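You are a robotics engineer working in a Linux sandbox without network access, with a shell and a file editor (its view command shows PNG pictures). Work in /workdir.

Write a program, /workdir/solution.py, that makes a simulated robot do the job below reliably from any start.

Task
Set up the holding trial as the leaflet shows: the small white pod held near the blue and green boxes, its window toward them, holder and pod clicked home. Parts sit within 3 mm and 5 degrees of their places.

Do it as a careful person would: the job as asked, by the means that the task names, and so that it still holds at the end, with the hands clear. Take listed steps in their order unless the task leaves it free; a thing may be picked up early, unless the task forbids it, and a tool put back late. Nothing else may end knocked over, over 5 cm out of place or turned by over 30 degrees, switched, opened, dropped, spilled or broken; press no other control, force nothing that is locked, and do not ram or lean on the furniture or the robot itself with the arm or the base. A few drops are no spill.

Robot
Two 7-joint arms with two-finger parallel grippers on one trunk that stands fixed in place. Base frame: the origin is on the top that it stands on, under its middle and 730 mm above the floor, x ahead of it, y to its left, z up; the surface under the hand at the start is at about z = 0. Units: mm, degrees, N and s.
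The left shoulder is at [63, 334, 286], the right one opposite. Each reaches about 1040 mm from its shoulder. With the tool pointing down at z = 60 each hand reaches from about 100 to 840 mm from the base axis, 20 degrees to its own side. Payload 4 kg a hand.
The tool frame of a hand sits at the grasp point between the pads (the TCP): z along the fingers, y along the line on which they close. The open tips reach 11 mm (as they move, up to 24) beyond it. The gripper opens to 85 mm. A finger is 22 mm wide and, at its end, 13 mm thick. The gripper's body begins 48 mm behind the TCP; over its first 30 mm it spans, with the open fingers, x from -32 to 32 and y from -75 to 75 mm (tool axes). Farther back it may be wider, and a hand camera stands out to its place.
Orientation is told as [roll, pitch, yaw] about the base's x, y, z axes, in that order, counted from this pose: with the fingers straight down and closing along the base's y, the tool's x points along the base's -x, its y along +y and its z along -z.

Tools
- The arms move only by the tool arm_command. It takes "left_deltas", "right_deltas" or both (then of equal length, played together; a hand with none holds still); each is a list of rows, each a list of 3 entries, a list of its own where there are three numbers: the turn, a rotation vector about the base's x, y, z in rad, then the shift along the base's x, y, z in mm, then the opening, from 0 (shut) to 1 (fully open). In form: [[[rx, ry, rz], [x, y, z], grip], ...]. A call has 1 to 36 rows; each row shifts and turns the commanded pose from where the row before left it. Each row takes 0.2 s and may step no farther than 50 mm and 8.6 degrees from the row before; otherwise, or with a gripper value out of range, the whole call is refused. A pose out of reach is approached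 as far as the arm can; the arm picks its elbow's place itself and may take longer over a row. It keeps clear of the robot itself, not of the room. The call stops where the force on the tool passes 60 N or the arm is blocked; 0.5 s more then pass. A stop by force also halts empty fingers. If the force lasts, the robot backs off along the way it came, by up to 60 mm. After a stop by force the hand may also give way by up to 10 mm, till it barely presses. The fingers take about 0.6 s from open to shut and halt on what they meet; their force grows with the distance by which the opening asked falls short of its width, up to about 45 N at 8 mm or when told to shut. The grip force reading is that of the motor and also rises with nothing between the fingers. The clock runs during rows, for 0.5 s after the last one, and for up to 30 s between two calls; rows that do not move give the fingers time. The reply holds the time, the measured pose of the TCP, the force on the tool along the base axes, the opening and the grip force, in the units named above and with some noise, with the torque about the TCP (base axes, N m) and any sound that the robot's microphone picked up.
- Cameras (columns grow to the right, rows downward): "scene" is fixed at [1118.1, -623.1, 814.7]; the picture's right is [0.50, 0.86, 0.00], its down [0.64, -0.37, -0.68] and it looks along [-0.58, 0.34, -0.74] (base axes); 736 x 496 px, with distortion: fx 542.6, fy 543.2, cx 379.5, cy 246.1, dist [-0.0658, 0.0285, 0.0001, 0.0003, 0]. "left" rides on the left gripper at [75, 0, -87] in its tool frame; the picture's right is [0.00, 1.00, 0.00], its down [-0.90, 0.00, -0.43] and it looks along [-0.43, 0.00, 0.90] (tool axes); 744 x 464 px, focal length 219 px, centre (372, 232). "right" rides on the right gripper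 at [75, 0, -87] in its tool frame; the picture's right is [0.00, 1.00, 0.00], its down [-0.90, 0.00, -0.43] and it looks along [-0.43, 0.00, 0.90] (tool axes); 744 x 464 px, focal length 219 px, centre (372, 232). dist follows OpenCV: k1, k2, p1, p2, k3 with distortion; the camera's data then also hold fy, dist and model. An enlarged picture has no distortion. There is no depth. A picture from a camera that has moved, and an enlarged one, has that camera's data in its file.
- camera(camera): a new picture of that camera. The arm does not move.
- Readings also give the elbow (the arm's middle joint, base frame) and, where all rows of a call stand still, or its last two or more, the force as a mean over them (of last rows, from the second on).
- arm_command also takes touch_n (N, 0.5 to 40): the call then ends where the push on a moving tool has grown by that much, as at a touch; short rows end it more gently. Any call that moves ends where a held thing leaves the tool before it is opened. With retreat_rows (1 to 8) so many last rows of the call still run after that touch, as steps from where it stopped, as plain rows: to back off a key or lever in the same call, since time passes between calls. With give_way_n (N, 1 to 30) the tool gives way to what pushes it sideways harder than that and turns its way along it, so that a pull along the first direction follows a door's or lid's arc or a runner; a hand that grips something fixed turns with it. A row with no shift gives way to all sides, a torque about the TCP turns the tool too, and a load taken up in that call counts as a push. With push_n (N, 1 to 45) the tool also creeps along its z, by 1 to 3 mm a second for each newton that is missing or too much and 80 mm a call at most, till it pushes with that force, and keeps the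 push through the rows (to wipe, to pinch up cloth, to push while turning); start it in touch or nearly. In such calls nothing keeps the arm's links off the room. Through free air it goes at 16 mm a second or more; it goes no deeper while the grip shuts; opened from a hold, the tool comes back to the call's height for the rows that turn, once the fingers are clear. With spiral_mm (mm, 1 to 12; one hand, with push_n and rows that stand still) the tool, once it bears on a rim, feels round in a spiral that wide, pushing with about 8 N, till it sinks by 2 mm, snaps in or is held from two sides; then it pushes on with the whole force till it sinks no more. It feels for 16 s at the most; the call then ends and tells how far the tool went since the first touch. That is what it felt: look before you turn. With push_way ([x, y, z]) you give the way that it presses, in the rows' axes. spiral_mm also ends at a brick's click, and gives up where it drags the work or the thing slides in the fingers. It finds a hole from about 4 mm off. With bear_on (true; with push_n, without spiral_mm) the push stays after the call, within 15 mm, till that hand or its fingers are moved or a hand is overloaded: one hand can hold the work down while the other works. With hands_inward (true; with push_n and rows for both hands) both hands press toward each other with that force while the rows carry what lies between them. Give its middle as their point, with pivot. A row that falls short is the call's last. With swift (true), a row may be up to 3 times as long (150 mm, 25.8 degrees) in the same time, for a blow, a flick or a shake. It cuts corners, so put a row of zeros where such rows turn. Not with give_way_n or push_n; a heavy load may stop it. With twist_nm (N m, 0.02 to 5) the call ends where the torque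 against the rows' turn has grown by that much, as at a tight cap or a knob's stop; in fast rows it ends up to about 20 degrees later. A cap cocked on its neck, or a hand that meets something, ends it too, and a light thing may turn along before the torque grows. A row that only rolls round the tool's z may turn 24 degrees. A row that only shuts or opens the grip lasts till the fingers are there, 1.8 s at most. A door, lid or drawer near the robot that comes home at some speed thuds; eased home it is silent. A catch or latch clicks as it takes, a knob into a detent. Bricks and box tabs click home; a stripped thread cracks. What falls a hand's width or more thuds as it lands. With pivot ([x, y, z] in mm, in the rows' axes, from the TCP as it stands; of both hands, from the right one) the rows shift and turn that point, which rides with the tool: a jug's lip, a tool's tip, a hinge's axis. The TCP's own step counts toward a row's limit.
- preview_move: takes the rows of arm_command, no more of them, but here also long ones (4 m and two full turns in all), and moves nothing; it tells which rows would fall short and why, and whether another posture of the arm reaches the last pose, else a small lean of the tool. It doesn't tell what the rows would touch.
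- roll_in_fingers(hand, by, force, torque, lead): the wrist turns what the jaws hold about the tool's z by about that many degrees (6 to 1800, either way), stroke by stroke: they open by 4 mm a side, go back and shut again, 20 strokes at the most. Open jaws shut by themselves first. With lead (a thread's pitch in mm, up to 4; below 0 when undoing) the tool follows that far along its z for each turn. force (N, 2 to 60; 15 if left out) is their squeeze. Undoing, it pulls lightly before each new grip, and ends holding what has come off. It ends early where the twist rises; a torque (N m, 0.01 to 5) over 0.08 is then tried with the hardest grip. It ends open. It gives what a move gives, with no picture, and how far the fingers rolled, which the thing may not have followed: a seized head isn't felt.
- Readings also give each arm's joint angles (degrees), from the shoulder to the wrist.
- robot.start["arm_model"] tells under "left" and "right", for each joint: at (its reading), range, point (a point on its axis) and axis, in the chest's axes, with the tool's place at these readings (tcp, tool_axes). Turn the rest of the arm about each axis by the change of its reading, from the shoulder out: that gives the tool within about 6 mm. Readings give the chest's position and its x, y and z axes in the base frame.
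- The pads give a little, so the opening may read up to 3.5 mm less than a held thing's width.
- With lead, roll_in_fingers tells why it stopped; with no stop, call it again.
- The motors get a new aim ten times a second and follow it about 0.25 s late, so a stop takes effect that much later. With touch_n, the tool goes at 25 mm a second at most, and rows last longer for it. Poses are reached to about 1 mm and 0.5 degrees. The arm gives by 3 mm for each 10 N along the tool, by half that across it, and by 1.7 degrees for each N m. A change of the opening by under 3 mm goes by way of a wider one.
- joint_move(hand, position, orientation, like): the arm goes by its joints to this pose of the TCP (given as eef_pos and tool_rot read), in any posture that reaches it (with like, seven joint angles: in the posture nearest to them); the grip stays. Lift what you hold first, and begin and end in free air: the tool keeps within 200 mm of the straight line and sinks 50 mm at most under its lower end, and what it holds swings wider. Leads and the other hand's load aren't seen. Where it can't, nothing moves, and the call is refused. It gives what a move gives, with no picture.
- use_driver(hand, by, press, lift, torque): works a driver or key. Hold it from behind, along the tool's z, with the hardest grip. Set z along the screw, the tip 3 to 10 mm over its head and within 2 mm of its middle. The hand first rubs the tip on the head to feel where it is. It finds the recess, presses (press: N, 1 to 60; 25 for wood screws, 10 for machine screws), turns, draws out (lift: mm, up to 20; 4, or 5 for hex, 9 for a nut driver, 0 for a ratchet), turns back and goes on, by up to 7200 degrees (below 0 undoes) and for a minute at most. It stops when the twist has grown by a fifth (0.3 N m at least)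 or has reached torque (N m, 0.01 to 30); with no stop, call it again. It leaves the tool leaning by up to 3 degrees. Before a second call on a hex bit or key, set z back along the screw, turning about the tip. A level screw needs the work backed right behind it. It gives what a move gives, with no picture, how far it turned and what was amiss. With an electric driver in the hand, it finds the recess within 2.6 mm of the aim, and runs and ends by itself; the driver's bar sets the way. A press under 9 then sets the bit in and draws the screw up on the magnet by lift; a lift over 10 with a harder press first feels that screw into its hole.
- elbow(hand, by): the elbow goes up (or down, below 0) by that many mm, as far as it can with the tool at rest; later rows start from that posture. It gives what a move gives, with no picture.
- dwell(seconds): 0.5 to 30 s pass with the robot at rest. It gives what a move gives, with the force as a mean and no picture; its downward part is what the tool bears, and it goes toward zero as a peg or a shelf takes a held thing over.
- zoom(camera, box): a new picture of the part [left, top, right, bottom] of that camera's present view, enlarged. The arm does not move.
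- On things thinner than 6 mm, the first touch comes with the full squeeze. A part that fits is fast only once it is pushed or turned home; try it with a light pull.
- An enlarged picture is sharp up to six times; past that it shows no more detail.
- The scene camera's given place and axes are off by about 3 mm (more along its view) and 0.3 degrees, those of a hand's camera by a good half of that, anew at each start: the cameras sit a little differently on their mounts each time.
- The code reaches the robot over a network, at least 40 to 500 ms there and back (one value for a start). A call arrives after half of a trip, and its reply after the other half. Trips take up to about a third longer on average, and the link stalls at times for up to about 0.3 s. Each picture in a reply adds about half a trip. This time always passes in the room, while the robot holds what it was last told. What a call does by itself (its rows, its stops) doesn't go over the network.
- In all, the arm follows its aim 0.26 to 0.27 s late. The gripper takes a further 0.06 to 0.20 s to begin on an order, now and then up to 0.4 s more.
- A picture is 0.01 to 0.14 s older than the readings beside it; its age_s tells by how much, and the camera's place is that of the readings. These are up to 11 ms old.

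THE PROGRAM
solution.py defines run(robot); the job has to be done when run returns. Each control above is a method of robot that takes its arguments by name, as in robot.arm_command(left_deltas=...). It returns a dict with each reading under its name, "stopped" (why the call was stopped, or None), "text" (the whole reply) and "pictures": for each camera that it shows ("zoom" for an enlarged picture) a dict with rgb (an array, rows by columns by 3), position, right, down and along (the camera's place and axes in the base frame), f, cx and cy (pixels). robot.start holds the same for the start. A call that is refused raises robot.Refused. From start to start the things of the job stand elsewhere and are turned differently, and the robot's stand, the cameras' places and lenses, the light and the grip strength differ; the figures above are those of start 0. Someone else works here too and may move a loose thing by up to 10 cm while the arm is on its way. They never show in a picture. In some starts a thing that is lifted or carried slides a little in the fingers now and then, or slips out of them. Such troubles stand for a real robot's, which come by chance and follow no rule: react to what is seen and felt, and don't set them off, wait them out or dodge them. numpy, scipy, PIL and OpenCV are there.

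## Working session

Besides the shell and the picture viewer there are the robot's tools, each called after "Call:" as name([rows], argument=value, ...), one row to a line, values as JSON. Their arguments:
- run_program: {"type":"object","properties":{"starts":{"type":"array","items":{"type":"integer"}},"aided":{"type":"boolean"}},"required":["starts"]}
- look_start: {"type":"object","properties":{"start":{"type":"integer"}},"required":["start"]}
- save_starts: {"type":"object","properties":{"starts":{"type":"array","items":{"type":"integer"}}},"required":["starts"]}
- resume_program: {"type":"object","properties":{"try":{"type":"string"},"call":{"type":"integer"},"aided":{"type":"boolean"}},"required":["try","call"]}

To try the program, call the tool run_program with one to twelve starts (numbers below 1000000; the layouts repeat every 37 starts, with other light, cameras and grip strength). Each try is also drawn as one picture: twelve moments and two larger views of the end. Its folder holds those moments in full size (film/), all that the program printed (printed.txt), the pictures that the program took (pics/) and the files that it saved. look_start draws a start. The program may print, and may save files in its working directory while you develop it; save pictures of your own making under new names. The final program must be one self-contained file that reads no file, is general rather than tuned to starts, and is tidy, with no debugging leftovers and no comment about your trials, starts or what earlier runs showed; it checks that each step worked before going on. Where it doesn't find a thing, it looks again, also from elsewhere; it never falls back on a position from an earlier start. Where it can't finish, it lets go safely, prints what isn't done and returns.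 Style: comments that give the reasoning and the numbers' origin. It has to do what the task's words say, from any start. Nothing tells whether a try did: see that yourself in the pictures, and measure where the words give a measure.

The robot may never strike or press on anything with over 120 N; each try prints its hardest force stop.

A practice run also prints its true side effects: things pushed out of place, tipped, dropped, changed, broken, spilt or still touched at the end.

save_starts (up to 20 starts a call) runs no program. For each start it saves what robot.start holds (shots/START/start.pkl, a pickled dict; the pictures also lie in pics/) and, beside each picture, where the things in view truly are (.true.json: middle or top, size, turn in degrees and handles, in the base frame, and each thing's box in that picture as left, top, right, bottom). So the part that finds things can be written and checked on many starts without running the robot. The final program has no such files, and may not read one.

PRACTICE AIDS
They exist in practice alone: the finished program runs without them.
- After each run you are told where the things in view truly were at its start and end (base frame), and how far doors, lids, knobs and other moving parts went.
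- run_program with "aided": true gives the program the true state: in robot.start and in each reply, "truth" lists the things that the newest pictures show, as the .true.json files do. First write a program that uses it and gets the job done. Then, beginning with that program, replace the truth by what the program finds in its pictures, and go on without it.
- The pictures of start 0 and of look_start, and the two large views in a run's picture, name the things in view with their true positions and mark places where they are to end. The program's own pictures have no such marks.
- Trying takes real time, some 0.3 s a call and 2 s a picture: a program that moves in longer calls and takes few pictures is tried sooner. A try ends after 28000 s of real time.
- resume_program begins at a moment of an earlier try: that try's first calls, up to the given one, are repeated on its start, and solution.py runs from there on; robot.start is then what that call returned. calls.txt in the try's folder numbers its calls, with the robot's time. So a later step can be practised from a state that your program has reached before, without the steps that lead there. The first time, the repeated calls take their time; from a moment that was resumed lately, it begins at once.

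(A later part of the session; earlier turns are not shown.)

```bash
cd /workdir; cat src/30_vision.py
```

```text
# ------------------------------------------------------------------------------ vision

FAINT = 0.06  # Contrast (log of brightness, over three channels) of an edge that half counts.
RANDOM = np.random.default_rng(0)

# Leeways: how far a pose is likely off, in degrees about and then mm along the thing's axes.
LOOSE = (10, 10, 10, 10, 10, 10)
SNUG = (0.6, 0.6, 1, 1, 1, 0.4)


def camera_pose(picture):
    """A camera's frame has x to the picture's right, y down it and z along the view."""
    axes = np.array([picture["right"], picture["down"], picture["along"]], float).T
    return frame(Rotation.from_matrix(axes).as_matrix(), picture["position"])


def white_of(rgb):
    """The table's colour: the bright end of the pixels that are close to grey."""
    pixels = rgb.reshape(-1, 3).astype(float)
    pixels = pixels[pixels.max(1) < 1.45 * pixels.min(1)]
    light = pixels.sum(1)
    return np.median(pixels[light >= np.percentile(light, 75)], axis=0)


def ramp(value, low, high):
    return np.clip((value - low) / (high - low), 0, 1)


class View:
    """A picture with its camera's pose. blinds: (pose, boxes) of the robot's parts in view."""

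    def __init__(self, picture, camera, white, blinds=()):
        self.camera, self.white, self.blinds = camera, white, list(blinds)
        self.f, self.centre = picture["f"], np.array([picture["cx"], picture["cy"]])
        self.rgb = np.ascontiguousarray(picture["rgb"])
        self.size = np.array(self.rgb.shape[1::-1])
        # In the logarithm a step counts by its ratio, in shade as in light.
        self.log = cv2.GaussianBlur(np.log(self.rgb.astype(np.float32) + 15), (0, 0), 0.7)
        self.maps = {}

    @property
    def eye(self):
        return self.camera[:3, 3]

    def local(self, points):
        return (points - self.eye) @ self.camera[:3, :3]

    def project(self, points):
        local = self.local(points)
        return local[..., :2] / np.maximum(local[..., 2:], 1e-3) * self.f + self.centre

    def scale(self, points):
        """Pixels to a millimetre at these points."""
        return self.f / np.maximum(self.local(points)[..., 2], 30)

    def sees(self, points, others):
        """Whether the points are in the picture and not behind the robot or the other things."""
        pixels = self.project(points)
        seen = ((pixels > 2) & (pixels < self.size - 2)).all(-1)
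        # Right beside another thing, an edge can't be told from that thing's own.
        others = [(pose, widened(boxes, 2.5)) for pose, boxes in others]
        seen[seen] = ~hidden(points[seen], self.eye, self.blinds + others)
        return seen

    def sees_on(self, shape, poses, points, others):
        """The same for points of a thing at each of its poses, where it may hide them itself."""
        eyes = apply(inverse(poses), self.eye)[..., None, :]
        points = np.broadcast_to(points, poses.shape[:-2] + points.shape)
        core = widened(shape.boxes, -1.5 * ROUNDING)  # Or the boxes would hide their own edges.
        return self.sees(apply(poses, points), others) & ~pierced(points, eyes, core)

    def sees_edges(self, shape, poses, points, ways, others):
        """The same for points on edges. One within 20 degrees of the sight line is a mere dot."""
        sight = unit(apply(inverse(poses), self.eye)[..., None, :] - points)
        return self.sees_on(shape, poses, points, others) & (abs((sight * ways).sum(-1)) < 0.94)

    def lookup(self, image, points, shifts=np.zeros((1, 3))):
        """The map's values at the points (all but the last axis), for each shift of them."""
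        local = self.local(points).astype(np.float32)
        shifts = (shifts @ self.camera[:3, :3]).astype(np.float32)
        x, y, z = (local[..., k, None] + shifts[:, k] for k in range(3))
        z = np.float32(self.f) / np.maximum(z, 1)
        u = np.clip(x * z + np.float32(self.centre[0]), 0, self.size[0] - 1).astype(np.int32)
        v = np.clip(y * z + np.float32(self.centre[1]), 0, self.size[1] - 1).astype(np.int32)
        return image.ravel().take(v * np.int32(self.size[0]) + u)

    def directions(self, blur):
        """Edges as complex numbers: size up to 1 by contrast, angle twice that of their normal.

        Doubling the angle makes an edge the same whichever of its sides is the brighter.
        """
        step = max(0, round(2 * np.log2(blur / 0.7)))
        if step not in self.maps:
            blur = 0.7 * 2 ** (step / 2)
            smooth = cv2.GaussianBlur(self.log, (0, 0), blur * 0.7)
            dv, du = np.gradient(smooth * np.float32(2.5 * blur), axis=(0, 1))
            slope = du + 1j * dv
            field = (slope ** 2).sum(2) / ((abs(slope) ** 2).sum(2) + FAINT ** 2)
            self.maps[step] = field.astype(np.complex64)
        return self.maps[step]

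    def colour(self, name):
        """How well each pixel shows the colour (0 to 1), with the table's colour as white."""
        if name not in self.maps:
            smooth = cv2.GaussianBlur(self.rgb.astype(np.float32), (0, 0), 0.8)
            r, g, b = np.moveaxis(smooth / self.white + 0.04, 2, 0)
            light = (r + g + b) / 3
            tint = np.maximum(np.maximum(r, g), b) / np.minimum(np.minimum(r, g), b)
            grey = ramp(tint, 1.6, 1.3)
            rules = {"green": lambda: ramp(g / np.maximum(r, b), 1.15, 1.35),
                     "blue": lambda: ramp(b / np.maximum(r, g), 1.25, 1.5),
                     "orange": lambda: ramp(r / np.maximum(g, b), 1.25, 1.55),
                     "yellow": lambda: ramp(np.minimum(r, g) / b, 1.3, 1.7) * ramp(r / g, 1.7, 1.4),
                     "black": lambda: ramp(light, 0.55, 0.35),
                     "dark": lambda: ramp(light, 0.8, 0.62) * grey,
                     "white": lambda: ramp(light, 0.4, 0.58) * grey,
                     "pale corner": self.pale_corners}
            self.maps[name] = rules[name]().astype(np.float32)
        return self.maps[name]

    def pale_corners(self):
        """Marks a white thing: by edges of several directions, or as lighter than all round."""
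        span = 14 * self.scale(self.eye * (1, 1, 0) + self.camera[:3, 2] * (1, 1, 0))
        field = self.directions(1.0)
        strength = ndimage.gaussian_filter(abs(field), span)
        one_way = abs(ndimage.gaussian_filter(field, span))
        near, white, far = (ndimage.gaussian_filter(self.colour("white"), span * share)
                            for share in (0.5, 1, 1.5))
        on_table = ramp(strength - one_way, 0.03, 0.4) * ramp(white, 0.45, 0.75)
        return np.maximum(on_table, ramp(near - far, 0.15, 0.6))

    def normals(self, points, ways):
        """Unit normals in the picture of edges through these points."""
        along = unit(self.project(points + 0.1 * ways) - self.project(points))
        return along[..., ::-1] * (-1, 1)

    def nearest_edges(self, points, ways, reach):
        """Seeks an edge across each given one, within reach (mm).

        Returns how far off it lies (mm), the way (base axes) in which the point must move
        to get there, and a weight by the contrast found.
        """
        pixels, normal = self.project(points), self.normals(points, ways)
        scale = self.scale(points)
        span = max(2, int(np.ceil(reach * np.median(scale))))
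        steps = np.arange(-span - 2, span + 3)
        profile = 0
        for aside in (-1.5, 0, 1.5):
            line = pixels + aside * normal[:, ::-1] * (-1, 1) - 0.5
            at = (line[:, None] + normal[:, None] * steps[:, None]).astype(np.float32)
            profile += cv2.remap(self.log, at, None, cv2.INTER_LINEAR,
                                 borderMode=cv2.BORDER_REPLICATE) / 3
        slope = np.linalg.norm(profile[:, 2:] - profile[:, :-2], axis=2)
        before, here, after = slope[:, :-2], slope[:, 1:-1], slope[:, 2:]
        steps = steps[2:-2]
        # A faint edge close by beats a strong one at the end of the reach.
        worth = here / (here + 2 * FAINT) * np.exp(-(steps / span) ** 2)
        worth *= (here >= before) & (here >= after)
        pick = np.arange(len(points)), worth.argmax(1)
        bend = np.minimum(before[pick] - 2 * here[pick] + after[pick], -1e-6)
        offset = steps[pick[1]] + np.clip((before[pick] - after[pick]) / (2 * bend), -0.5, 0.5)
        weight = (worth[pick] > 0) * here[pick] ** 2 / (here[pick] ** 2 + FAINT ** 2)
        depthward = -(normal * (pixels - self.centre)).sum(1) / self.f
        return offset / scale, np.c_[normal, depthward] @ self.camera[:3, :3].T, weight


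def tally(shape, poses, views, others, blur, shifts=np.zeros((1, 3)), dense=False):
    """Counts what the views show of the thing at each pose and each shift of it.

    Returns how many edge points are there within about blur (mm), how many should be,
    and the same two counts for the spots' colours.
    """
    points, ways = shape.dense if dense else shape.sparse
    edges, colours = np.zeros((2, len(poses), len(shifts)))
    edges_due, colours_due = np.zeros((2, len(poses), 1))
    placed, spots = apply(poses, points), apply(poses, shape.spots)
    placed_ways = ways @ np.swapaxes(poses[:, :3, :3], 1, 2)
    for view in views:
        seen = view.sees_edges(shape, poses, points, ways, others)
        if not seen.any():
            continue
        field = view.directions(blur * np.median(view.scale(placed[seen])))
        normal = view.normals(placed[seen], placed_ways[seen]) @ (1, -1j)
        found = view.lookup(field, placed[seen], shifts)
        found = (found * (normal[:, None] ** 2).astype(np.complex64)).real
        ends = np.cumsum(seen.sum(1))
        sums = np.vstack([np.zeros(len(shifts)), np.cumsum(np.maximum(found, -0.2), axis=0)])
        edges += sums[ends] - sums[ends - seen.sum(1)]
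        edges_due += seen.sum(1, keepdims=True)
        seen = view.sees_on(shape, poses, shape.spots, others)
        colours_due += seen.sum(1, keepdims=True)
        for name in set(shape.spot_colours):
            own = shape.spot_colours == name
            found = view.lookup(view.colour(name), spots[:, own], shifts)
            colours += (found * seen[:, own, None]).sum(1)
    return edges, edges_due, colours, colours_due


def shares(counts, points):
    """The share of the edges and the share of the colours that are there, from 0 to 1."""
    edges, edges_due, colours, colours_due = counts
    # The added terms hold down a pose at which next to nothing could be seen.
    return edges / (edges_due + 0.06 * len(points)), (colours + 0.25) / (colours_due + 0.5)


def rate(shape, poses, views, others, blur, shifts):
    return np.multiply(*shares(tally(shape, poses, views, others, blur, shifts), shape.sparse[0]))


class Fit:
    """A pose of a thing, and how well the views bear it out.

    match says whether the thing is there. evidence chooses between poses that look alike:
    each mm of edge counts for the pose if it is there and against it if not, a spot as 10 mm.
    """

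    def __init__(self, shape, pose, views, others):
        counts = np.ravel(tally(shape, pose[None], views, others, 0.4, dense=True))
        edges, edges_due, colours, colours_due = counts
        self.pose, self.in_view = pose, edges_due / len(shape.dense[0])
        self.edge_share, colour_share = shares(counts, shape.dense[0])
        self.match = self.edge_share * colour_share
        self.evidence = ((edges - 0.3 * edges_due) * shape.spacing
                         + (colours - 0.8 * colours_due) * 10)


def refine(shape, pose, views, others, reaches, leeway, mount=False):
    """Fits the pose to the nearest edges by least squares, with a reach that narrows.

    With mount, the camera's place on the hand is fitted too; the views are corrected and
    the correction is returned with the pose.
    """
    start, change = pose, np.zeros(12)
    spread = np.r_[np.radians(leeway[:3]), leeway[3:], np.radians([0.2] * 3), [1.5] * 3]
    cameras, free = [view.camera for view in views], 12 if mount else 6
    for reach in reaches:
        slopes, offsets, weights = [], [], []
        for view in views:
            seen = view.sees_edges(shape, pose, *shape.dense, others)
            if seen.sum() < 5:
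                continue
            own, ways = shape.dense[0][seen], shape.dense[1][seen]
            points = apply(pose, own)
            offset, way, weight = view.nearest_edges(points, ways @ pose[:3, :3].T, reach)
            by_thing, by_camera = way @ pose[:3, :3], -way @ view.camera[:3, :3]
            slopes.append(np.c_[np.cross(own - shape.middle, by_thing), by_thing,
                                np.cross(view.local(points), by_camera), by_camera])
            offsets.append(offset)
            # An edge is good to about 0.3 mm and half a pixel, and five neighbours err alike.
            weights.append(weight / (0.3 ** 2 + (0.5 / view.scale(points)) ** 2) / 5)
        if not slopes:
            break
        slope, offset, weight = (np.concatenate(v) for v in (slopes, offsets, weights))
        slope, prior, step = slope[:, :free], 1 / spread[:free] ** 2, np.zeros(free)
        for _ in range(4):
            trusted = slope.T * weight / (1 + ((offset - slope @ step) / (0.35 * reach)) ** 2)
            step = np.linalg.solve(trusted @ slope + np.diag(prior),
                                   trusted @ offset - prior * change[:free])
        change[:free] += step
        pose = start @ twisted(change[:6], shape.middle)
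        for view, camera in zip(views, cameras):
            view.camera = camera @ twisted(change[6:])
    return (pose, twisted(change[6:])) if mount else pose


def flat_grid(half_width, pitch):
    line = np.arange(-half_width, half_width + pitch / 2, pitch)
    return np.array([(x, y, 0) for x in line for y in line])


def sightings(shape, views, others, places, floors, count):
    """Those of the places (on the table) over which the views agree on the key colour."""
    heights = apply(shape.resting(np.array(shape.rests)), shape.key_point)[:, 2]
    if shape is POD:  # Its sides may be dark with shade or with the window, but not its top.
        heights = np.append(heights, POD.bounds[1, 2])
    # The blur, 6 mm, covers the cameras' errors and peaks in the middle of a patch.
    images = [cv2.GaussianBlur(view.colour(shape.key_colour), (0, 0), 6 * view.f / view.eye[2])
              for view in views]
    best = np.zeros(len(places))
    for height in np.unique(np.round(np.add.outer(heights, floors), -1)):
        points, total, votes = places + height * Z, 0, 0
        for view, image in zip(views, images):
            seen = view.sees(points, others)
            total += seen * np.log(view.lookup(image, points)[:, 0] + 0.01)
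            votes += seen
        agreed = np.exp(total / np.maximum(votes, 1)) * np.minimum(votes / 2, 1) ** 2
        best = np.maximum(best, agreed)
    found = []
    while len(found) < count and best.max() > 0.03:
        near = np.linalg.norm(places - places[best.argmax()], axis=1) < 0.8 * min(shape.radius, 50)
        found.append(np.average(places[near], axis=0, weights=best[near] ** 2))
        best[near] = 0
    return found


def bare_table(views, others, places, inside):
    """Those of the places where a part stands flat: all table or all mat for 30 mm round.

    The dark mat looks like the floor, so a place must also lie between others that are well
    in from the table's edge: those given as inside, and those with 60 mm of white all round.
    """
    def white_and_dark(radius):
        points, white, votes = places[:, None] + flat_grid(radius, radius / 2), 0, 0
        for view in views:
            seen = view.sees(points, others)
            white += seen * view.lookup(view.colour("white"), points)[..., 0]
            votes += seen
        return (white > 0.7 * votes).mean(1), (white < 0.3 * votes).mean(1), (votes > 0).mean(1)

    inside = np.vstack([inside, places[white_and_dark(60)[0] == 1]])
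    white, dark, seen = white_and_dark(30)
    even = (np.maximum(white, dark) == seen) & (seen > 0.6)
    return places[even & (Delaunay(inside[:, :2]).find_simplex(places[:, :2]) >= 0)]


def search(shape, views, others, keys, floors=(0,), guesses=(), askew=False):
    """Fits of the thing with its key point over one of the keys, the best first.

    Every way to rest (with askew, any turn at all) is tried in a grid of places. The best
    few and the guesses are tipped at random, since a thing may lean, and fitted to the edges.
    """
    pitch = 4 if shape.radius < 200 else 7
    headings = np.linspace(0, 360, int(6.3 * shape.radius / (2.2 * pitch)), endpoint=False)
    rotations = np.array([turn(Z, headings) @ rest for rest in shape.rests]).reshape(-1, 3, 3)
    if askew:
        rotations = Rotation.random(1500, RANDOM).as_matrix()
    grid, rough = flat_grid(5 * pitch, pitch), []
    for key, floor in itertools.product(keys, floors):
        poses = shape.resting(rotations, floor)
        poses = moved(poses, (key - apply(poses, shape.key_point)) * (1, 1, 0))
        for batch in np.array_split(poses, len(poses) // 200 + 1):
            scores = rate(shape, batch, views, others, 0.55 * pitch, grid)
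            rough += zip(scores.max(1), moved(batch, grid[scores.argmax(1)]))
    chosen = []
    for _, pose in sorted(rough, key=lambda entry: -entry[0]):
        if len(chosen) == 4 + len(keys):
            break
        fresh = all(np.hypot(*shape.error(pose, other @ alike)) > 22
                    for other in chosen for alike in shape.alike)
        if fresh and fits_in(shape, pose, others, 8):
            chosen.append(pose)
    leeway = {LEAFLET: (1, 1, 1, 10, 10, 10), PLATE: (0.3, 0.3, 10, 10, 10, 1)}.get(shape, LOOSE)
    fits = []
    for pose in chosen + list(guesses):
        if shape in PARTS:
            pose = jiggle(shape, pose, views, others)
        pose = refine(shape, pose, views, others, np.array([1.2, 0.8, 0.5]) * pitch, leeway)
        fits += variants(shape, pose, views, others, leeway)
    return sorted(fits, key=lambda fit: -fit.evidence)


def variants(shape, pose, views, others, leeway):
    """Fits close to the pose and to those that look like it, the best first."""
    poses = [refine(shape, variant, views, others, (3, 2, 1.2, 0.8), leeway)
             for variant in pose @ shape.alike]
    slack = 4 + 4 / max(view.scale(pose[:3, 3]) for view in views)  # 4 mm and 4 pixels.
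    poses = [pose for pose in poses if fits_in(shape, pose, others, slack)]
    fits = [Fit(shape, pose, views, others) for pose in poses]
    return sorted(fits, key=lambda fit: -fit.evidence)


def fits_in(shape, pose, others, slack):
    """Whether the thing, give or take slack mm, is neither in the table nor in another thing."""
    return lowest(pose, shape.boxes) > -slack and all(
        gap(pose[None], shape.boxes, *solid)[0] > -slack for solid in others)


def jiggle(shape, pose, views, others):
    """The best of random poses round this one, in rounds that narrow."""
    for narrow, blur in ((1, 2.0), (0.6, 1.6), (0.35, 1.1)):
        spread = narrow * np.r_[np.radians([8, 8, 5]), 3, 3, 4]  # Degrees about, mm along x, y, z.
        changes = np.vstack([np.zeros(6), RANDOM.normal(size=(149, 6)) * spread])
        poses = twisted(changes, apply(pose, shape.middle)) @ pose
        shifts = np.vstack([np.zeros(3), RANDOM.normal(size=(24, 3)) * spread[3:]])
        scores = rate(shape, poses, views, others, blur, shifts)
        best, shift = np.unravel_index(scores.argmax(), scores.shape)
        pose = moved(poses[best], shifts[shift])
    return pose


def doubt(slide):
    """One view can fit poses far apart, so one that is farther (mm + degrees) must fit better."""
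    return 1 + np.minimum(slide / 90, 0.4)


def slides(shape, pose, tool, views, others):
    """The five likeliest poses of a held part. The flat pads let it slide and pivot only."""
    angles = np.arange(-36, 37, 3)
    pivots = np.outer(np.radians(angles), np.r_[tool[:3, 1], 0, 0, 0])
    poses = twisted(pivots, apply(pose, shape.middle)) @ pose
    shifts = flat_grid(24, 2) @ tool[:3, [0, 2, 1]].T
    scores = rate(shape, poses, views, others, 1.3, shifts)
    scores /= doubt(abs(angles)[:, None] + np.linalg.norm(shifts, axis=1))
    for _ in range(5):
        pivot, shift = np.unravel_index(scores.argmax(), scores.shape)
        yield moved(poses[pivot], shifts[shift])
        apart = np.linalg.norm(shifts - shifts[shift], axis=1)
        scores[np.hypot((angles - angles[pivot])[:, None], apart) < 7] = 0
```

```bash
cd /workdir; cat dev/trace.py; cat dev/lib.py; cat dev/x8.py; cat dev/err.py; cat dev/sum.sh; ls runs | tail -30; df -h . | tail -1
```

```text
import pickle, time, traceback
NAMES={'trial plate':PLATE,'green trial box':GREEN,'blue trial box':BLUE,'pod holder':HOLDER,'small white pod':POD,'leaflet':LEAFLET}
LOG=open('log.txt','w'); STATE=dict(job=None,truth={},n=0,calls=0); VIEWS=[]
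def log(*a):
    j=STATE['job']; print(f"{j.arm.reply['t']:6.1f} c{STATE['calls']}" if j else '',*a,file=LOG,flush=True)
def desc(shape,pose):
    if pose is None: return 'None'
    c=apply(pose,shape.middle); R=pose[:3,:3]
    return f"({c[0]:.1f},{c[1]:.1f},{c[2]:.1f}) y{np.degrees(np.arctan2(R[1,0],R[0,0])):.1f} t{np.degrees(np.arccos(np.clip(R[2,2],-1,1))):.1f}"
def tr(shape):
    t=STATE['truth'].get(shape); return f"T{tuple(int(x) for x in t['centre'])} y{t['yaw']:.0f} t{t['tilt']}" if t else ''
def wrap(owner,name,before=None,after=None):
    f=getattr(owner,name) if not isinstance(owner,dict) else owner[name]
    def g(*a,**k):
        if before: before(*a,**k)
        t0=time.time()
        try: r=f(*a,**k)
        except Setback as e:
            if not getattr(e,'told',0): e.told=1; log('!! SETBACK in',name,':',e)
            raise
        if after: after(r,time.time()-t0,*a,**k)
        return r
    if isinstance(owner,dict): owner[name]=g
    else: setattr(owner,name,g)
class Spy:
    def __init__(s,robot): s.r=robot; s.start=robot.start; s.Refused=robot.Refused
    def __getattr__(s,n):
        def f(**k):
            STATE['calls']+=1
            r=getattr(s.r,n)(**k)
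            for t in r.get('truth',[]):
                if t['name'] in NAMES: STATE['truth'][NAMES[t['name']]]=t
            if r.get('stopped') or r.get('heard'):
                log('   ',n,{a:b for a,b in k.items() if 'deltas' not in a and a!='push_way'},'heard',r.get('heard'),str(r['stopped'])[:70].replace('(right hand)',''),r.get('right_eef_pos'),'w',r.get('right_width'),r.get('the right tool went since the first touch',''))
            if n=='joint_move':
                d=np.round(np.array(k['like'])-STATE['job'].arm.posture)
                if abs(d).max()>15: log('    posture fix',d)
            if n in('zoom','camera'): STATE['pic']=list(r['pictures'].values())[0]
            return r
        return f
def _look(v,dt,arm,*a):
    v.id=len(VIEWS); j=STATE['job']
    p=dict(STATE['pic']); p['rgb']=cv2.imencode('.png',p['rgb'])[1]
    VIEWS.append(dict(pic=p,tool=arm.pose,mount=arm.mount,white=arm.white,width=arm.width,poses={k.name:x for k,x in j.poses.items()},held=j.held and j.held.name,hold=j.hold,truth={k.name:t for k,t in STATE['truth'].items()},call=STATE['calls']))
wrap(Arm,'look',after=_look)
def _search(r,dt,shape,views,others,keys,*a,**k):
    if not r: log('  search',shape.name,'nothing',len(keys),'keys',tr(shape)); return
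    b=r[0]; riv=[f for f in r if shape.error(f.pose,b.pose)[1]>30 or shape.error(f.pose,b.pose)[0]>25]
    log(f"  search {shape.name[:5]} v{[v.id for v in views]} m{b.match:.2f} e{b.evidence:.0f} iv{b.in_view:.1f}",desc(shape,b.pose),tr(shape),f"rival m{riv[0].match:.2f} e{riv[0].evidence:.0f}" if riv else '',k or '',f'{dt:.0f}s')
wrap(globals(),'search',after=_search)
def _lastview(job):
    p=VIEWS[-1]['pic']; return View(dict(p,rgb=cv2.imdecode(p['rgb'],1)),job.arm.pose@job.arm.mount,job.arm.white,[(job.arm.pose,gripper_boxes(job.arm.width)[:-2])])
def _conf(r,dt,job,shape,pose):
    o=job.room.solids(shape)+([(job.arm.pose@job.hold,job.held.boxes)] if job.held else [])
    f=Fit(shape,r,[_lastview(job)],o); log(f'  confirm {shape.name[:5]} v{len(VIEWS)-1} m{f.match:.2f} iv{f.in_view:.2f} moved',np.round(shape.error(r,pose),1),desc(shape,r),tr(shape))
wrap(Job,'confirm',after=_conf)
def _mh0(job): STATE['hold']=job.hold
def _mh(r,dt,job):
    d=job.hold@inverse(STATE['hold']); m=job.held.middle
    p=VIEWS[-1]['pic']; v=View(dict(p,rgb=cv2.imdecode(p['rgb'],1)),job.arm.pose@job.arm.mount,job.arm.white,[(job.arm.pose,gripper_boxes(job.arm.width)[:-2])])
    f=Fit(job.held,job.arm.pose@job.hold,[v],job.room.solids())
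    log(f'  hold v{len(VIEWS)-1} m{f.match:.2f} change',np.round(apply(job.hold,m)-apply(STATE['hold'],m),1),np.round(np.degrees(turn_between(STATE['hold'],job.hold)),1),desc(job.held,job.arm.pose@job.hold),tr(job.held),f'{dt:.0f}s')
wrap(Job,'measure_hold',_mh0,_mh)
wrap(Job,'calibrate',after=lambda r,dt,job: log('calibrated',np.round(job.arm.mount[:3,3],2),desc(PLATE,job.poses[PLATE]),tr(PLATE)))
wrap(Job,'overview',before=lambda job,*a: log('overview',a))
wrap(Job,'step',before=lambda job,part: log('STEP',part.name))
for n in ('pick','insert','carry','set_down','move_aside','travel','free_hand','find','check_grip'): wrap(Job,n)
wrap(Job,'push_home',after=lambda r,dt,job,t: log('  push_home',r,'snapped',job.arm.snapped,'err place',np.round(job.held.error(job.arm.pose@job.hold,job.room.place(job.held)),1),'F',job.arm.reply['right_wrist_force']))
def _tf(r,dt,room,part,grips,targets):
    if r is None: log('  transfer: none',len(targets[0]),f'{dt:.0f}s'); return
    w,g,t=r; log(f'  transfer w{w:.0f} tilt {tilt(room.poses[part]@g):.0f}->{tilt(t@g):.0f} tip',np.round(apply(g,finger_reach(w)*Z)),'to',desc(part,t),'q',np.round(room.model.solve(np.array([room.poses[part]@g,t@g]))[0]).astype(int).tolist(),f'{dt:.0f}s')
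wrap(Room,'transfer',after=_tf)
# PRESSLOG
def _p0(arm,home): STATE['home']=home
def _p1(r,dt,arm,home): STATE['home']=None
wrap(Arm,'press',_p0,_p1)
def _rr(r,dt,arm,poses,**k):
    h=STATE.get('home')
    if h is not None:
        j=STATE['job']; p=arm.pose@j.hold; t=h@j.hold
        log('     press aim',np.round((arm.aim-h)[:3,3],1),'tool',np.round((arm.pose-h)[:3,3],1),'rot',np.round(np.degrees(turn_between(h,arm.pose)),1),'F',arm.reply['right_wrist_force'],'snap',arm.snapped)
wrap(Arm,'run_rows',after=_rr)
_init=Job.__init__
def _ji(s,robot): _init(s,Spy(robot)); STATE['job']=s
Job.__init__=_ji
_run=run
def run(robot):
    t0=time.time()
    try: _run(robot)
    except Exception: log(traceback.format_exc()); raise
    finally:
        log('END',{k.name[:5]:(tuple(int(x) for x in t['centre']),t['yaw'],t['tilt']) for k,t in STATE['truth'].items()},'undone',[p.name for p in STATE['job'].undone()],f'real {time.time()-t0:.0f}s, cpu {time.process_time():.0f}s, pics {len(VIEWS)}')
        pickle.dump(dict(views=VIEWS,start={k:v for k,v in robot.start.items() if k!='pictures'}),open('views.pkl','wb'))
import glob,pickle,time,sys
for _f in sorted(glob.glob('/workdir/src/*.py')): exec(compile(open(_f).read(),_f,'exec'))
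from PIL import Image
NAMES={'trial plate':PLATE,'green trial box':GREEN,'blue trial box':BLUE,'pod holder':HOLDER,'small white pod':POD,'leaflet':LEAFLET}
def desc(shape,pose):
    c=apply(pose,shape.middle); R=pose[:3,:3]
    return f"({c[0]:.1f},{c[1]:.1f},{c[2]:.1f}) yaw {np.degrees(np.arctan2(R[1,0],R[0,0])):.1f} tilt {np.degrees(np.arccos(np.clip(R[2,2],-1,1))):.1f} zdir {np.degrees(np.arctan2(R[1,2],R[0,2])):.0f}"
def overlay(view,things,k=1,others=[]):
    im=cv2.resize(view.rgb,None,fx=k,fy=k,interpolation=cv2.INTER_CUBIC)
    for shape,pose in things:
        s=view.sees_on(shape,pose,shape.dense[0],others)
        for p in view.project(apply(pose,shape.dense[0][s])):
            u,v=(p*k).astype(int)
            im[v,u]=(255,0,0)
    return im
# test of the let-go path: no route is found while a part is held
_route=Room.route
def route(self,start,goal,load,floor):
    if STATE['job'].held: raise Setback("there is no clear way for the hand")
    return _route(self,start,goal,load,floor)
Room.route=route
MOST_SETBACKS=2
# end errors of traced aided runs against the nominal places from the true plate pose
import re,glob,sys,ast,numpy as np
NOM={'green':(-36,30),'blue ':(-24,74),'holde':(66,72.5),'pod':(66,121.7)}
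for pat in sys.argv[1:]:
  for f in sorted(glob.glob(f'/workdir/runs/{pat}*/log.txt')):
    t=open(f).read(); m=re.search(r'([\d.]+) c(\d+) END (\{.*\}) undone (\[.*?\])',t)
    if not m: print(f,'NO END'); continue
    d=ast.literal_eval(m[3]); s=''
    if 'plate' in d:
      (px,py,_),yaw,_=d['plate']; u=np.array([np.cos(np.radians(yaw)),np.sin(np.radians(yaw))])
      for k,(a,z) in NOM.items():
        c,y,tl=d[k]; e=np.linalg.norm(np.r_[np.array(c[:2])-(px,py)-a*u,c[2]-z]); dy=(y-yaw+90)%180-90 if k=='blue ' else (y-yaw+180)%360-180
        s+=f' {k} {e:.1f}/{dy:+.0f}/{tl}'
    print(f.split('/')[3],m[1],s,m[4],'setb',t.count('SETBACK'),'drops',t.count('left the tool; the comm ['),'pops',t.count('heard pop'),'phF',t.count('push_home False'),'TRACEBACK' if 'Traceback' in t else '')
#!/bin/bash
# short summary of traced runs: dev/sum.sh 019
for d in /workdir/runs/$1*; do echo "== $(basename $d)"; grep -E "SETBACK|END|push_home False|transfer|Traceback|Error|askew|nothing|leaves|left the" $d/log.txt | sed -E 's/ q \[\[.*//; s/, .leafl.: .*\} undone/ undone/' | cut -c1-${2:-210}; done
022_start23
022_start25
022_start27
022_start34
022_start35
023_start37
023_start40
023_start42
023_start46
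023_start50
023_start51
023_start59
023_start63
023_start67
023_start68
023_start69
023_start70
024_start12
025_start102
025_start104
025_start105
025_start109
025_start110
025_start74
025_start77
025_start78
025_start79
025_start84
025_start85
025_start91
/dev/vda        252G  3.3G   78G   4% /
```

```bash
cd /workdir; ls -la runs/025_start84; grep -n "Setback\|stopped\|STOP" runs/025_start84/log.txt | cut -c1-220 | head -70; cat runs/025_start84/printed.txt | head -40
```

```text
total 1672
drwxr-xr-x  2 agent agent    4096 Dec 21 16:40 .
drwxr-xr-x 98 agent agent    4096 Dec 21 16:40 ..
-rw-r--r--  1 agent agent   43877 Jan  1  1970 calls.txt
-rw-r--r--  1 agent agent 1517055 Jan  1  1970 film.png
-rw-r--r--  1 agent agent   37953 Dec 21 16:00 log.txt
-rw-r--r--  1 agent agent    1132 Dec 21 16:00 printed.txt
-rw-r--r--  1 agent agent   91086 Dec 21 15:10 solution.py
21: 181.4 c67     arm_command {'touch_n': 5} heard None stopped in row 16 : the force on the tool changed by as mu [605.4, -372.7, 56.8] w 56.1 
22: 185.4 c68     arm_command {'push_n': 8, 'spiral_mm': 3} heard None stopped in row 3 : it sank and bears again, or is held fro [605.7, -372.7, 51.2] w 56.2 [0.2, -0.8, -0.7]
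40: 388.6 c165     arm_command {'touch_n': 5} heard None stopped in row 15 : the force on the tool changed by as mu [600.7, -379.1, 102.2] w 49.9 
53: 487.0 c206     arm_command {'touch_n': 5} heard None stopped in row 14 : the force on the tool changed by as mu [546.4, -310.8, 134.4] w 44.9 
54: 490.5 c207     arm_command {'push_n': 8, 'spiral_mm': 3} heard None stopped in row 3 : it sank and bears again, or is held fro [545.1, -311.8, 122.0] w 44.9 [-1.2, -1.2, -12.3]
76: 563.0 c250     arm_command {} heard thud, thud stopped in row 13 : the held thing left the tool; the comm [606.4, -241.9, 227.4] w 0.0 
77: 567.6 c250 !! SETBACK in carry : stopped in row 13 (right hand): the held thing left the tool; the commanded pose is now the measured one
89: 730.2 c321     arm_command {} heard None stopped in row 8 : the force on the tool passed its limit  [46.0, -524.4, 194.5] w 84.8 
90: 732.6 c321 !! SETBACK in travel : stopped in row 8 (right hand): the force on the tool passed its limit at 60 N (the readings are from after the stop); the commanded pose is now the measured one
93: 747.2 c328     arm_command {} heard None stopped in row 10 : the force on the tool passed its limit [39.7, -495.0, 186.6] w 85.1 
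94: 750.3 c328 !! SETBACK in travel : stopped in row 10 (right hand): the force on the tool passed its limit at 64 N (the readings are from after the stop); the commanded pose is now the measured one
99: 794.5 c346     arm_command {} heard None stopped in row 14 : the arm was blocked (hand on something [19.2, -527.6, 172.0] w 85.1 
100: 798.0 c346 !! SETBACK in travel : stopped in row 14 (right hand): the arm was blocked (hand on something outside); the commanded pose is now the measured one
101: 799.2 c348     arm_command {} heard None stopped in row 4 : the force on the tool passed its limit  [22.6, -525.7, 176.1] w 85.1 
102: 800.7 c348 !! SETBACK in travel : stopped in row 4 (right hand): the force on the tool passed its limit at 70 N (the readings are from after the stop); the commanded pose is now the measured one
104: 806.7 c353     arm_command {} heard None stopped in row 6 : the force on the tool passed its limit  [33.6, -533.8, 198.0] w 75.3 
105: 808.5 c353 !! SETBACK in travel : stopped in row 6 (right hand): the force on the tool passed its limit at 78 N (the readings are from after the stop); the commanded pose is now the measured one
106: 809.9 c355     arm_command {} heard None stopped in row 7 : the force on the tool passed its limit  [35.1, -520.0, 189.2] w 85.2 
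107: 812.0 c355 !! SETBACK in travel : stopped in row 7 (right hand): the force on the tool passed its limit at 62 N (the readings are from after the stop); the commanded pose is now the measured one
110: 813.2 c357     arm_command {} heard None stopped in row 11 : the force on the tool passed its limit [82.9, -534.4, 230.5] w 85.2 
111: 816.1 c357 !! SETBACK in travel : stopped in row 11 (right hand): the force on the tool passed its limit at 64 N (the readings are from after the stop); the commanded pose is now the measured one
112: 817.6 c359     arm_command {} heard None stopped in row 8 : the arm was blocked (hand on something  [75.2, -533.5, 244.8] w 85.2 
113: 819.9 c359 !! SETBACK in travel : stopped in row 8 (right hand): the arm was blocked (hand on something outside); the commanded pose is now the measured one
280:3034.5 c1303     arm_command {} heard None stopped in row 7 : the held thing left the tool; the comma [-40.5, 158.6, 208.2] w 0.0 
281:3042.0 c1303 !! SETBACK in carry : stopped in row 7 (right hand): the held thing left the tool; the commanded pose is now the measured one
295:3224.0 c1383     arm_command {} heard None stopped in row 5 : the force on the tool passed its limit  [52.0, -506.2, 171.9] w 85.3 
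296:3225.7 c1383 !! SETBACK in travel : stopped in row 5 (right hand): the force on the tool passed its limit at 62 N (the readings are from after the stop); the commanded pose is now the measured one
297:3233.4 c1390     arm_command {} heard None stopped in row 10 : the force on the tool passed its limit [68.3, -478.3, 174.1] w 85.3 
298:3235.9 c1390 !! SETBACK in travel : stopped in row 10 (right hand): the force on the tool passed its limit at 61 N (the readings are from after the stop); the commanded pose is now the measured one
299:3237.1 c1392     arm_command {} heard None stopped in row 4 : the force on the tool passed its limit  [68.2, -475.0, 182.7] w 85.3 
300:3238.6 c1392 !! SETBACK in travel : stopped in row 4 (right hand): the force on the tool passed its limit at 70 N (the readings are from after the stop); the commanded pose is now the measured one
312:3382.2 c1451     arm_command {} heard None stopped in row 8 : the force on the tool passed its limit  [72.5, -522.8, 177.4] w 85.2 
313:3384.4 c1451 !! SETBACK in travel : stopped in row 8 (right hand): the force on the tool passed its limit at 80 N (the readings are from after the stop); the commanded pose is now the measured one
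314:3385.6 c1453     arm_command {} heard None stopped in row 5 : the force on the tool passed its limit  [72.1, -523.0, 178.1] w 85.2 
315:3387.2 c1453 !! SETBACK in travel : stopped in row 5 (right hand): the force on the tool passed its limit at 70 N (the readings are from after the stop); the commanded pose is now the measured one
316:3388.4 c1455     arm_command {} heard None stopped in row 4 : the force on the tool passed its limit  [69.0, -521.9, 180.7] w 85.2 
317:3389.9 c1455 !! SETBACK in travel : stopped in row 4 (right hand): the force on the tool passed its limit at 81 N (the readings are from after the stop); the commanded pose is now the measured one
318:3391.1 c1457     arm_command {} heard None stopped in row 6 : the force on the tool passed its limit  [71.4, -524.9, 197.4] w 85.2 
319:3393.0 c1457 !! SETBACK in travel : stopped in row 6 (right hand): the force on the tool passed its limit at 70 N (the readings are from after the stop); the commanded pose is now the measured one
Setback: the blue box is not where it should be
Setback: stopped in row 13 (right hand): the held thing left the tool; the commanded pose is now the measured one
Setback: the pod can't be seen from close by
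Setback: the pod is not where it should be
Setback: the pod is not where it should be
Setback: the pod is not squarely between the fingers
Setback: the pod is not where it should be
Setback: the pod is not where it should be
Setback: the pod is not where it should be
Setback: the pod is not squarely between the fingers
Setback: the pod is not where it should be
Setback: the pod is not squarely between the fingers
Setback: there is no clear way for the hand
Setback: the pod can't be gripped where it is
Setback: the pod can't be gripped where it is
Setback: the pod can't be gripped where it is
Setback: the pod can't be gripped where it is
Setback: the pod can't be gripped where it is
Setback: the pod can't be gripped where it is
Setback: the pod is not where it should be
Not done: the blue box is not home in the green box.
Not done: the holder is not home in the plate.
Not done: the pod is not home in the holder.
```

```bash
cd /workdir; sed -n 60,135p runs/025_start84/log.txt | cut -c1-230
```

```text
 504.7 c215      press aim [ 0.5 -0.2 -1.2] tool [ 1.1 -0.8  5.4] rot [-0.3  0.   0.1] F [-2.1, -0.5, 11.6] snap False
 505.9 c216      press aim [-0.3  0.4 -1.8] tool [ 1.  -0.6  5.4] rot [-0.4 -0.1  0.1] F [-2.9, -0.6, 10.9] snap False
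 507.0 c217      press aim [-1.   0.8 -2.4] tool [ 0.6 -0.5  5.3] rot [-0.4 -0.3 -0. ] F [-2.0, -1.1, 13.5] snap False
 508.2 c218      press aim [-1.4  1.2 -3. ] tool [ 0.5 -0.4  5.2] rot [-0.5 -0.3 -0. ] F [-1.0, -2.0, 12.4] snap False
 509.3 c219      press aim [-1.8  1.5 -5. ] tool [ 0.2 -0.2  2.6] rot [-0.4 -0.6 -0. ] F [0.6, -1.6, 10.8] snap False
 509.3 c220     arm_command {} heard snap None [545.0, -311.0, 116.6] w 44.9 
 510.5 c220      press aim [-1.9  1.7 -7. ] tool [ 0.2 -0.1  1.3] rot [-0.5 -0.5 -0. ] F [-1.6, -1.2, 13.4] snap True
 511.6 c221      press aim [ 0.2 -0.1  1.3] tool [0.1 0.1 1.3] rot [-0.6 -0.6 -0. ] F [-0.8, -1.1, 0.4] snap True
 511.6 c221   push_home True snapped True err place [1.5 0.8] F [-0.8, -1.1, 0.4]
 517.8 c225   confirm holde v40 m0.79 iv0.49 moved [0.7 0.5] (543.9,-310.6,72.9) y134.8 t0.5 T(544, -310, 73) y135 t1
 517.8 c225 STEP pod
 535.0 c235     posture fix [ -5.  -0. -17.  -1.  14.  -1.  -5.]
 537.9 c237   search pod v[41, 42] m0.62 e446 iv1.5 (618.1,-215.9,30.6) y-143.4 t0.9 T(619, -216, 30) y-144 t0 rival m0.50 e294  9s
 537.9 c237   transfer w38 tilt 1->1 tip [-10.   0.  28.] to (544.6,-311.1,122.1) y134.8 t0.5 q [[12, 52, 0, 75, 0, 55, 25], [1, 34, 0, 91, 0, 55, -46]] 2s
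 553.2 c243   confirm pod v43 m0.69 iv0.70 moved [0.7 0.8] (618.8,-216.0,30.6) y-143.9 t0.2 T(619, -216, 30) y-144 t0
 563.0 c249   hold v44 m0.58 change [-1.8 -0.4  0.5] [-0.1 -0.9 -0.1] (617.1,-217.2,60.0) y-143.8 t1.1 T(618, -217, 60) y-144 t0 3s
 563.0 c250     arm_command {} heard thud, thud stopped in row 13 : the held thing left the tool; the comm [606.4, -241.9, 227.4] w 0.0 
 567.6 c250 !! SETBACK in carry : stopped in row 13 (right hand): the held thing left the tool; the commanded pose is now the measured one
 573.7 c253 overview (0,)
 615.7 c277   search pod v[45, 46, 47, 48] m0.54 e129 iv0.4 (168.0,-364.6,15.4) y140.5 t103.7 T(1052, 92, -716) y-145 t90 rival m0.49 e110  18s
 615.7 c277 STEP blue box
 642.4 c281     posture fix [ -9.  -0. -17.  -0.  11.  -1.  -8.]
 656.8 c289 STEP holder
 672.9 c298     posture fix [-14.  -0. -19.  -1.   7.  -6.  -7.]
 675.9 c300 STEP pod
 686.5 c304     posture fix [44. -3. 47.  1. -3. -1.  5.]
 708.4 c311     posture fix [-52.   4. -47.  -1.  -3.   1.   7.]
 714.5 c314   search pod v[53, 54] m0.22 e-13 iv1.4 (146.0,-370.8,25.3) y144.4 t77.3 T(1052, 92, -716) y-145 t90 rival m0.19 e-52  3s
 714.5 c314   search pod v[53, 54] m0.22 e-15 iv1.4 (146.2,-370.5,25.7) y144.4 t78.6 T(1052, 92, -716) y-145 t90 rival m0.19 e-55 {'askew': True} 5s
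 730.2 c321     arm_command {} heard None stopped in row 8 : the force on the tool passed its limit  [46.0, -524.4, 194.5] w 84.8 
 732.6 c321 !! SETBACK in travel : stopped in row 8 (right hand): the force on the tool passed its limit at 60 N (the readings are from after the stop); the commanded pose is now the measured one
 738.2 c326   search pod v[55, 56] m0.20 e16 iv1.2 (14.7,-421.2,29.6) y-143.6 t95.3 T(1052, 92, -716) y-145 t90 rival m0.18 e4  3s
 738.2 c326   search pod v[55, 56] m0.28 e91 iv1.1 (0.2,-406.8,25.0) y-133.5 t89.2 T(1052, 92, -716) y-145 t90 rival m0.26 e71 {'askew': True} 4s
 747.2 c328     arm_command {} heard None stopped in row 10 : the force on the tool passed its limit [39.7, -495.0, 186.6] w 85.1 
 750.3 c328 !! SETBACK in travel : stopped in row 10 (right hand): the force on the tool passed its limit at 64 N (the readings are from after the stop); the commanded pose is now the measured one
 755.9 c333   search pod v[55, 56, 57] m0.26 e40 iv2.0 (-18.1,-386.7,19.5) y44.6 t89.5 T(1052, 92, -716) y-145 t90 rival m0.20 e13  5s
 755.9 c333   search pod v[55, 56, 57] m0.22 e-8 iv1.9 (3.3,-408.4,19.6) y-134.9 t94.9 T(1052, 92, -716) y-145 t90 rival m0.20 e-51 {'askew': True} 9s
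 784.0 c344   search pod v[58, 59] m0.26 e82 iv1.1 (47.0,-451.4,20.1) y-134.9 t90.7 T(1052, 92, -716) y-145 t90 rival m0.27 e81  4s
 784.0 c344   search pod v[58, 59] m0.26 e80 iv1.1 (46.5,-450.8,20.2) y-134.9 t90.7 T(1052, 92, -716) y-145 t90 rival m0.27 e74 {'askew': True} 5s
 794.5 c346     arm_command {} heard None stopped in row 14 : the arm was blocked (hand on something [19.2, -527.6, 172.0] w 85.1 
 798.0 c346 !! SETBACK in travel : stopped in row 14 (right hand): the arm was blocked (hand on something outside); the commanded pose is now the measured one
 799.2 c348     arm_command {} heard None stopped in row 4 : the force on the tool passed its limit  [22.6, -525.7, 176.1] w 85.1 
 800.7 c348 !! SETBACK in travel : stopped in row 4 (right hand): the force on the tool passed its limit at 70 N (the readings are from after the stop); the commanded pose is now the measured one
 805.5 c351 !! SETBACK in travel : the arm fell short
 806.7 c353     arm_command {} heard None stopped in row 6 : the force on the tool passed its limit  [33.6, -533.8, 198.0] w 75.3 
 808.5 c353 !! SETBACK in travel : stopped in row 6 (right hand): the force on the tool passed its limit at 78 N (the readings are from after the stop); the commanded pose is now the measured one
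 809.9 c355     arm_command {} heard None stopped in row 7 : the force on the tool passed its limit  [35.1, -520.0, 189.2] w 85.2 
 812.0 c355 !! SETBACK in travel : stopped in row 7 (right hand): the force on the tool passed its limit at 62 N (the readings are from after the stop); the commanded pose is now the measured one
 812.0 c355 !! SETBACK in find : the pod can't be seen from close by
 812.0 c355 overview (0,)
 813.2 c357     arm_command {} heard None stopped in row 11 : the force on the tool passed its limit [82.9, -534.4, 230.5] w 85.2 
 816.1 c357 !! SETBACK in travel : stopped in row 11 (right hand): the force on the tool passed its limit at 64 N (the readings are from after the stop); the commanded pose is now the measured one
 817.6 c359     arm_command {} heard None stopped in row 8 : the arm was blocked (hand on something  [75.2, -533.5, 244.8] w 85.2 
 819.9 c359 !! SETBACK in travel : stopped in row 8 (right hand): the arm was blocked (hand on something outside); the commanded pose is now the measured one
 842.0 c371   search pod v[60, 61] m0.39 e187 iv1.1 (337.6,-237.3,16.8) y31.6 t80.5 T(1052, 92, -716) y-145 t90 rival m0.40 e171  15s
 842.0 c371 STEP blue box
 867.7 c375     posture fix [-10.   0. -16.  -1.  10.  -1.  -9.]
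 878.5 c381     posture fix [  8.  -1.  20.   0. -14.   0.   8.]
 881.5 c383 STEP holder
 900.5 c392     posture fix [-13.  -0. -19.  -1.   7.  -6.  -7.]
 903.6 c394 STEP pod
 921.6 c403     posture fix [ 14.  -2.  23.   1. -10.  -3.  11.]
 924.7 c405   search pod v[66, 67] m0.26 e25 iv1.0 (356.0,-249.3,51.6) y31.4 t161.6 T(1052, 92, -716) y-145 t90 rival m0.23 e-6  4s
 924.7 c405   search pod v[66, 67] m0.26 e26 iv1.0 (357.1,-251.2,51.5) y31.4 t161.6 T(1052, 92, -716) y-145 t90 rival m0.24 e11 {'askew': True} 5s
 940.1 c409     posture fix [19. -1. 20.  1. -0. -0.  1.]
 943.0 c411   search pod v[66, 67, 68] m0.21 e-25 iv1.7 (362.9,-260.8,51.6) y31.5 t160.9 T(1052, 92, -716) y-145 t90 rival m0.21 e-29  5s
 943.0 c411   search pod v[66, 67, 68] m0.24 e22 iv1.5 (339.2,-226.3,49.3) y31.6 t158.7 T(1052, 92, -716) y-145 t90 rival m0.21 e-21 {'askew': True} 10s
 977.7 c421     posture fix [ -8.  -0. -20.  -1.  13.  -2.  -8.]
 980.7 c423   search pod v[69, 70] m0.11 e-109 iv0.9 (499.4,-258.4,41.7) y135.7 t19.8 T(1052, 92, -716) y-145 t90 rival m0.08 e-145  3s
 999.6 c432     posture fix [-12.  -0. -16.  -0.   7.  -4.  -7.]
1002.5 c434   search pod v[71, 72] m0.15 e17 iv0.8 (579.3,-213.0,30.7) y-71.7 t175.1 T(1052, 92, -716) y-145 t90 rival m0.14 e-21  4s
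1002.5 c434   search pod v[71, 72] m0.36 e128 iv1.1 (522.6,-244.1,35.4) y-58.6 t162.7 T(1052, 92, -716) y-145 t90 rival m0.34 e112 {'askew': True} 5s
1029.1 c439     posture fix [ 13.  -1.  19.   0. -11.  -3.  10.]
1033.3 c442   search pod nothing 1 keys T(1052, 92, -716) y-145 t90
1033.3 c442 overview (0,)
1045.5 c446     posture fix [-19.  -0. -27.  -1.   6.  -3.  -7.]
```

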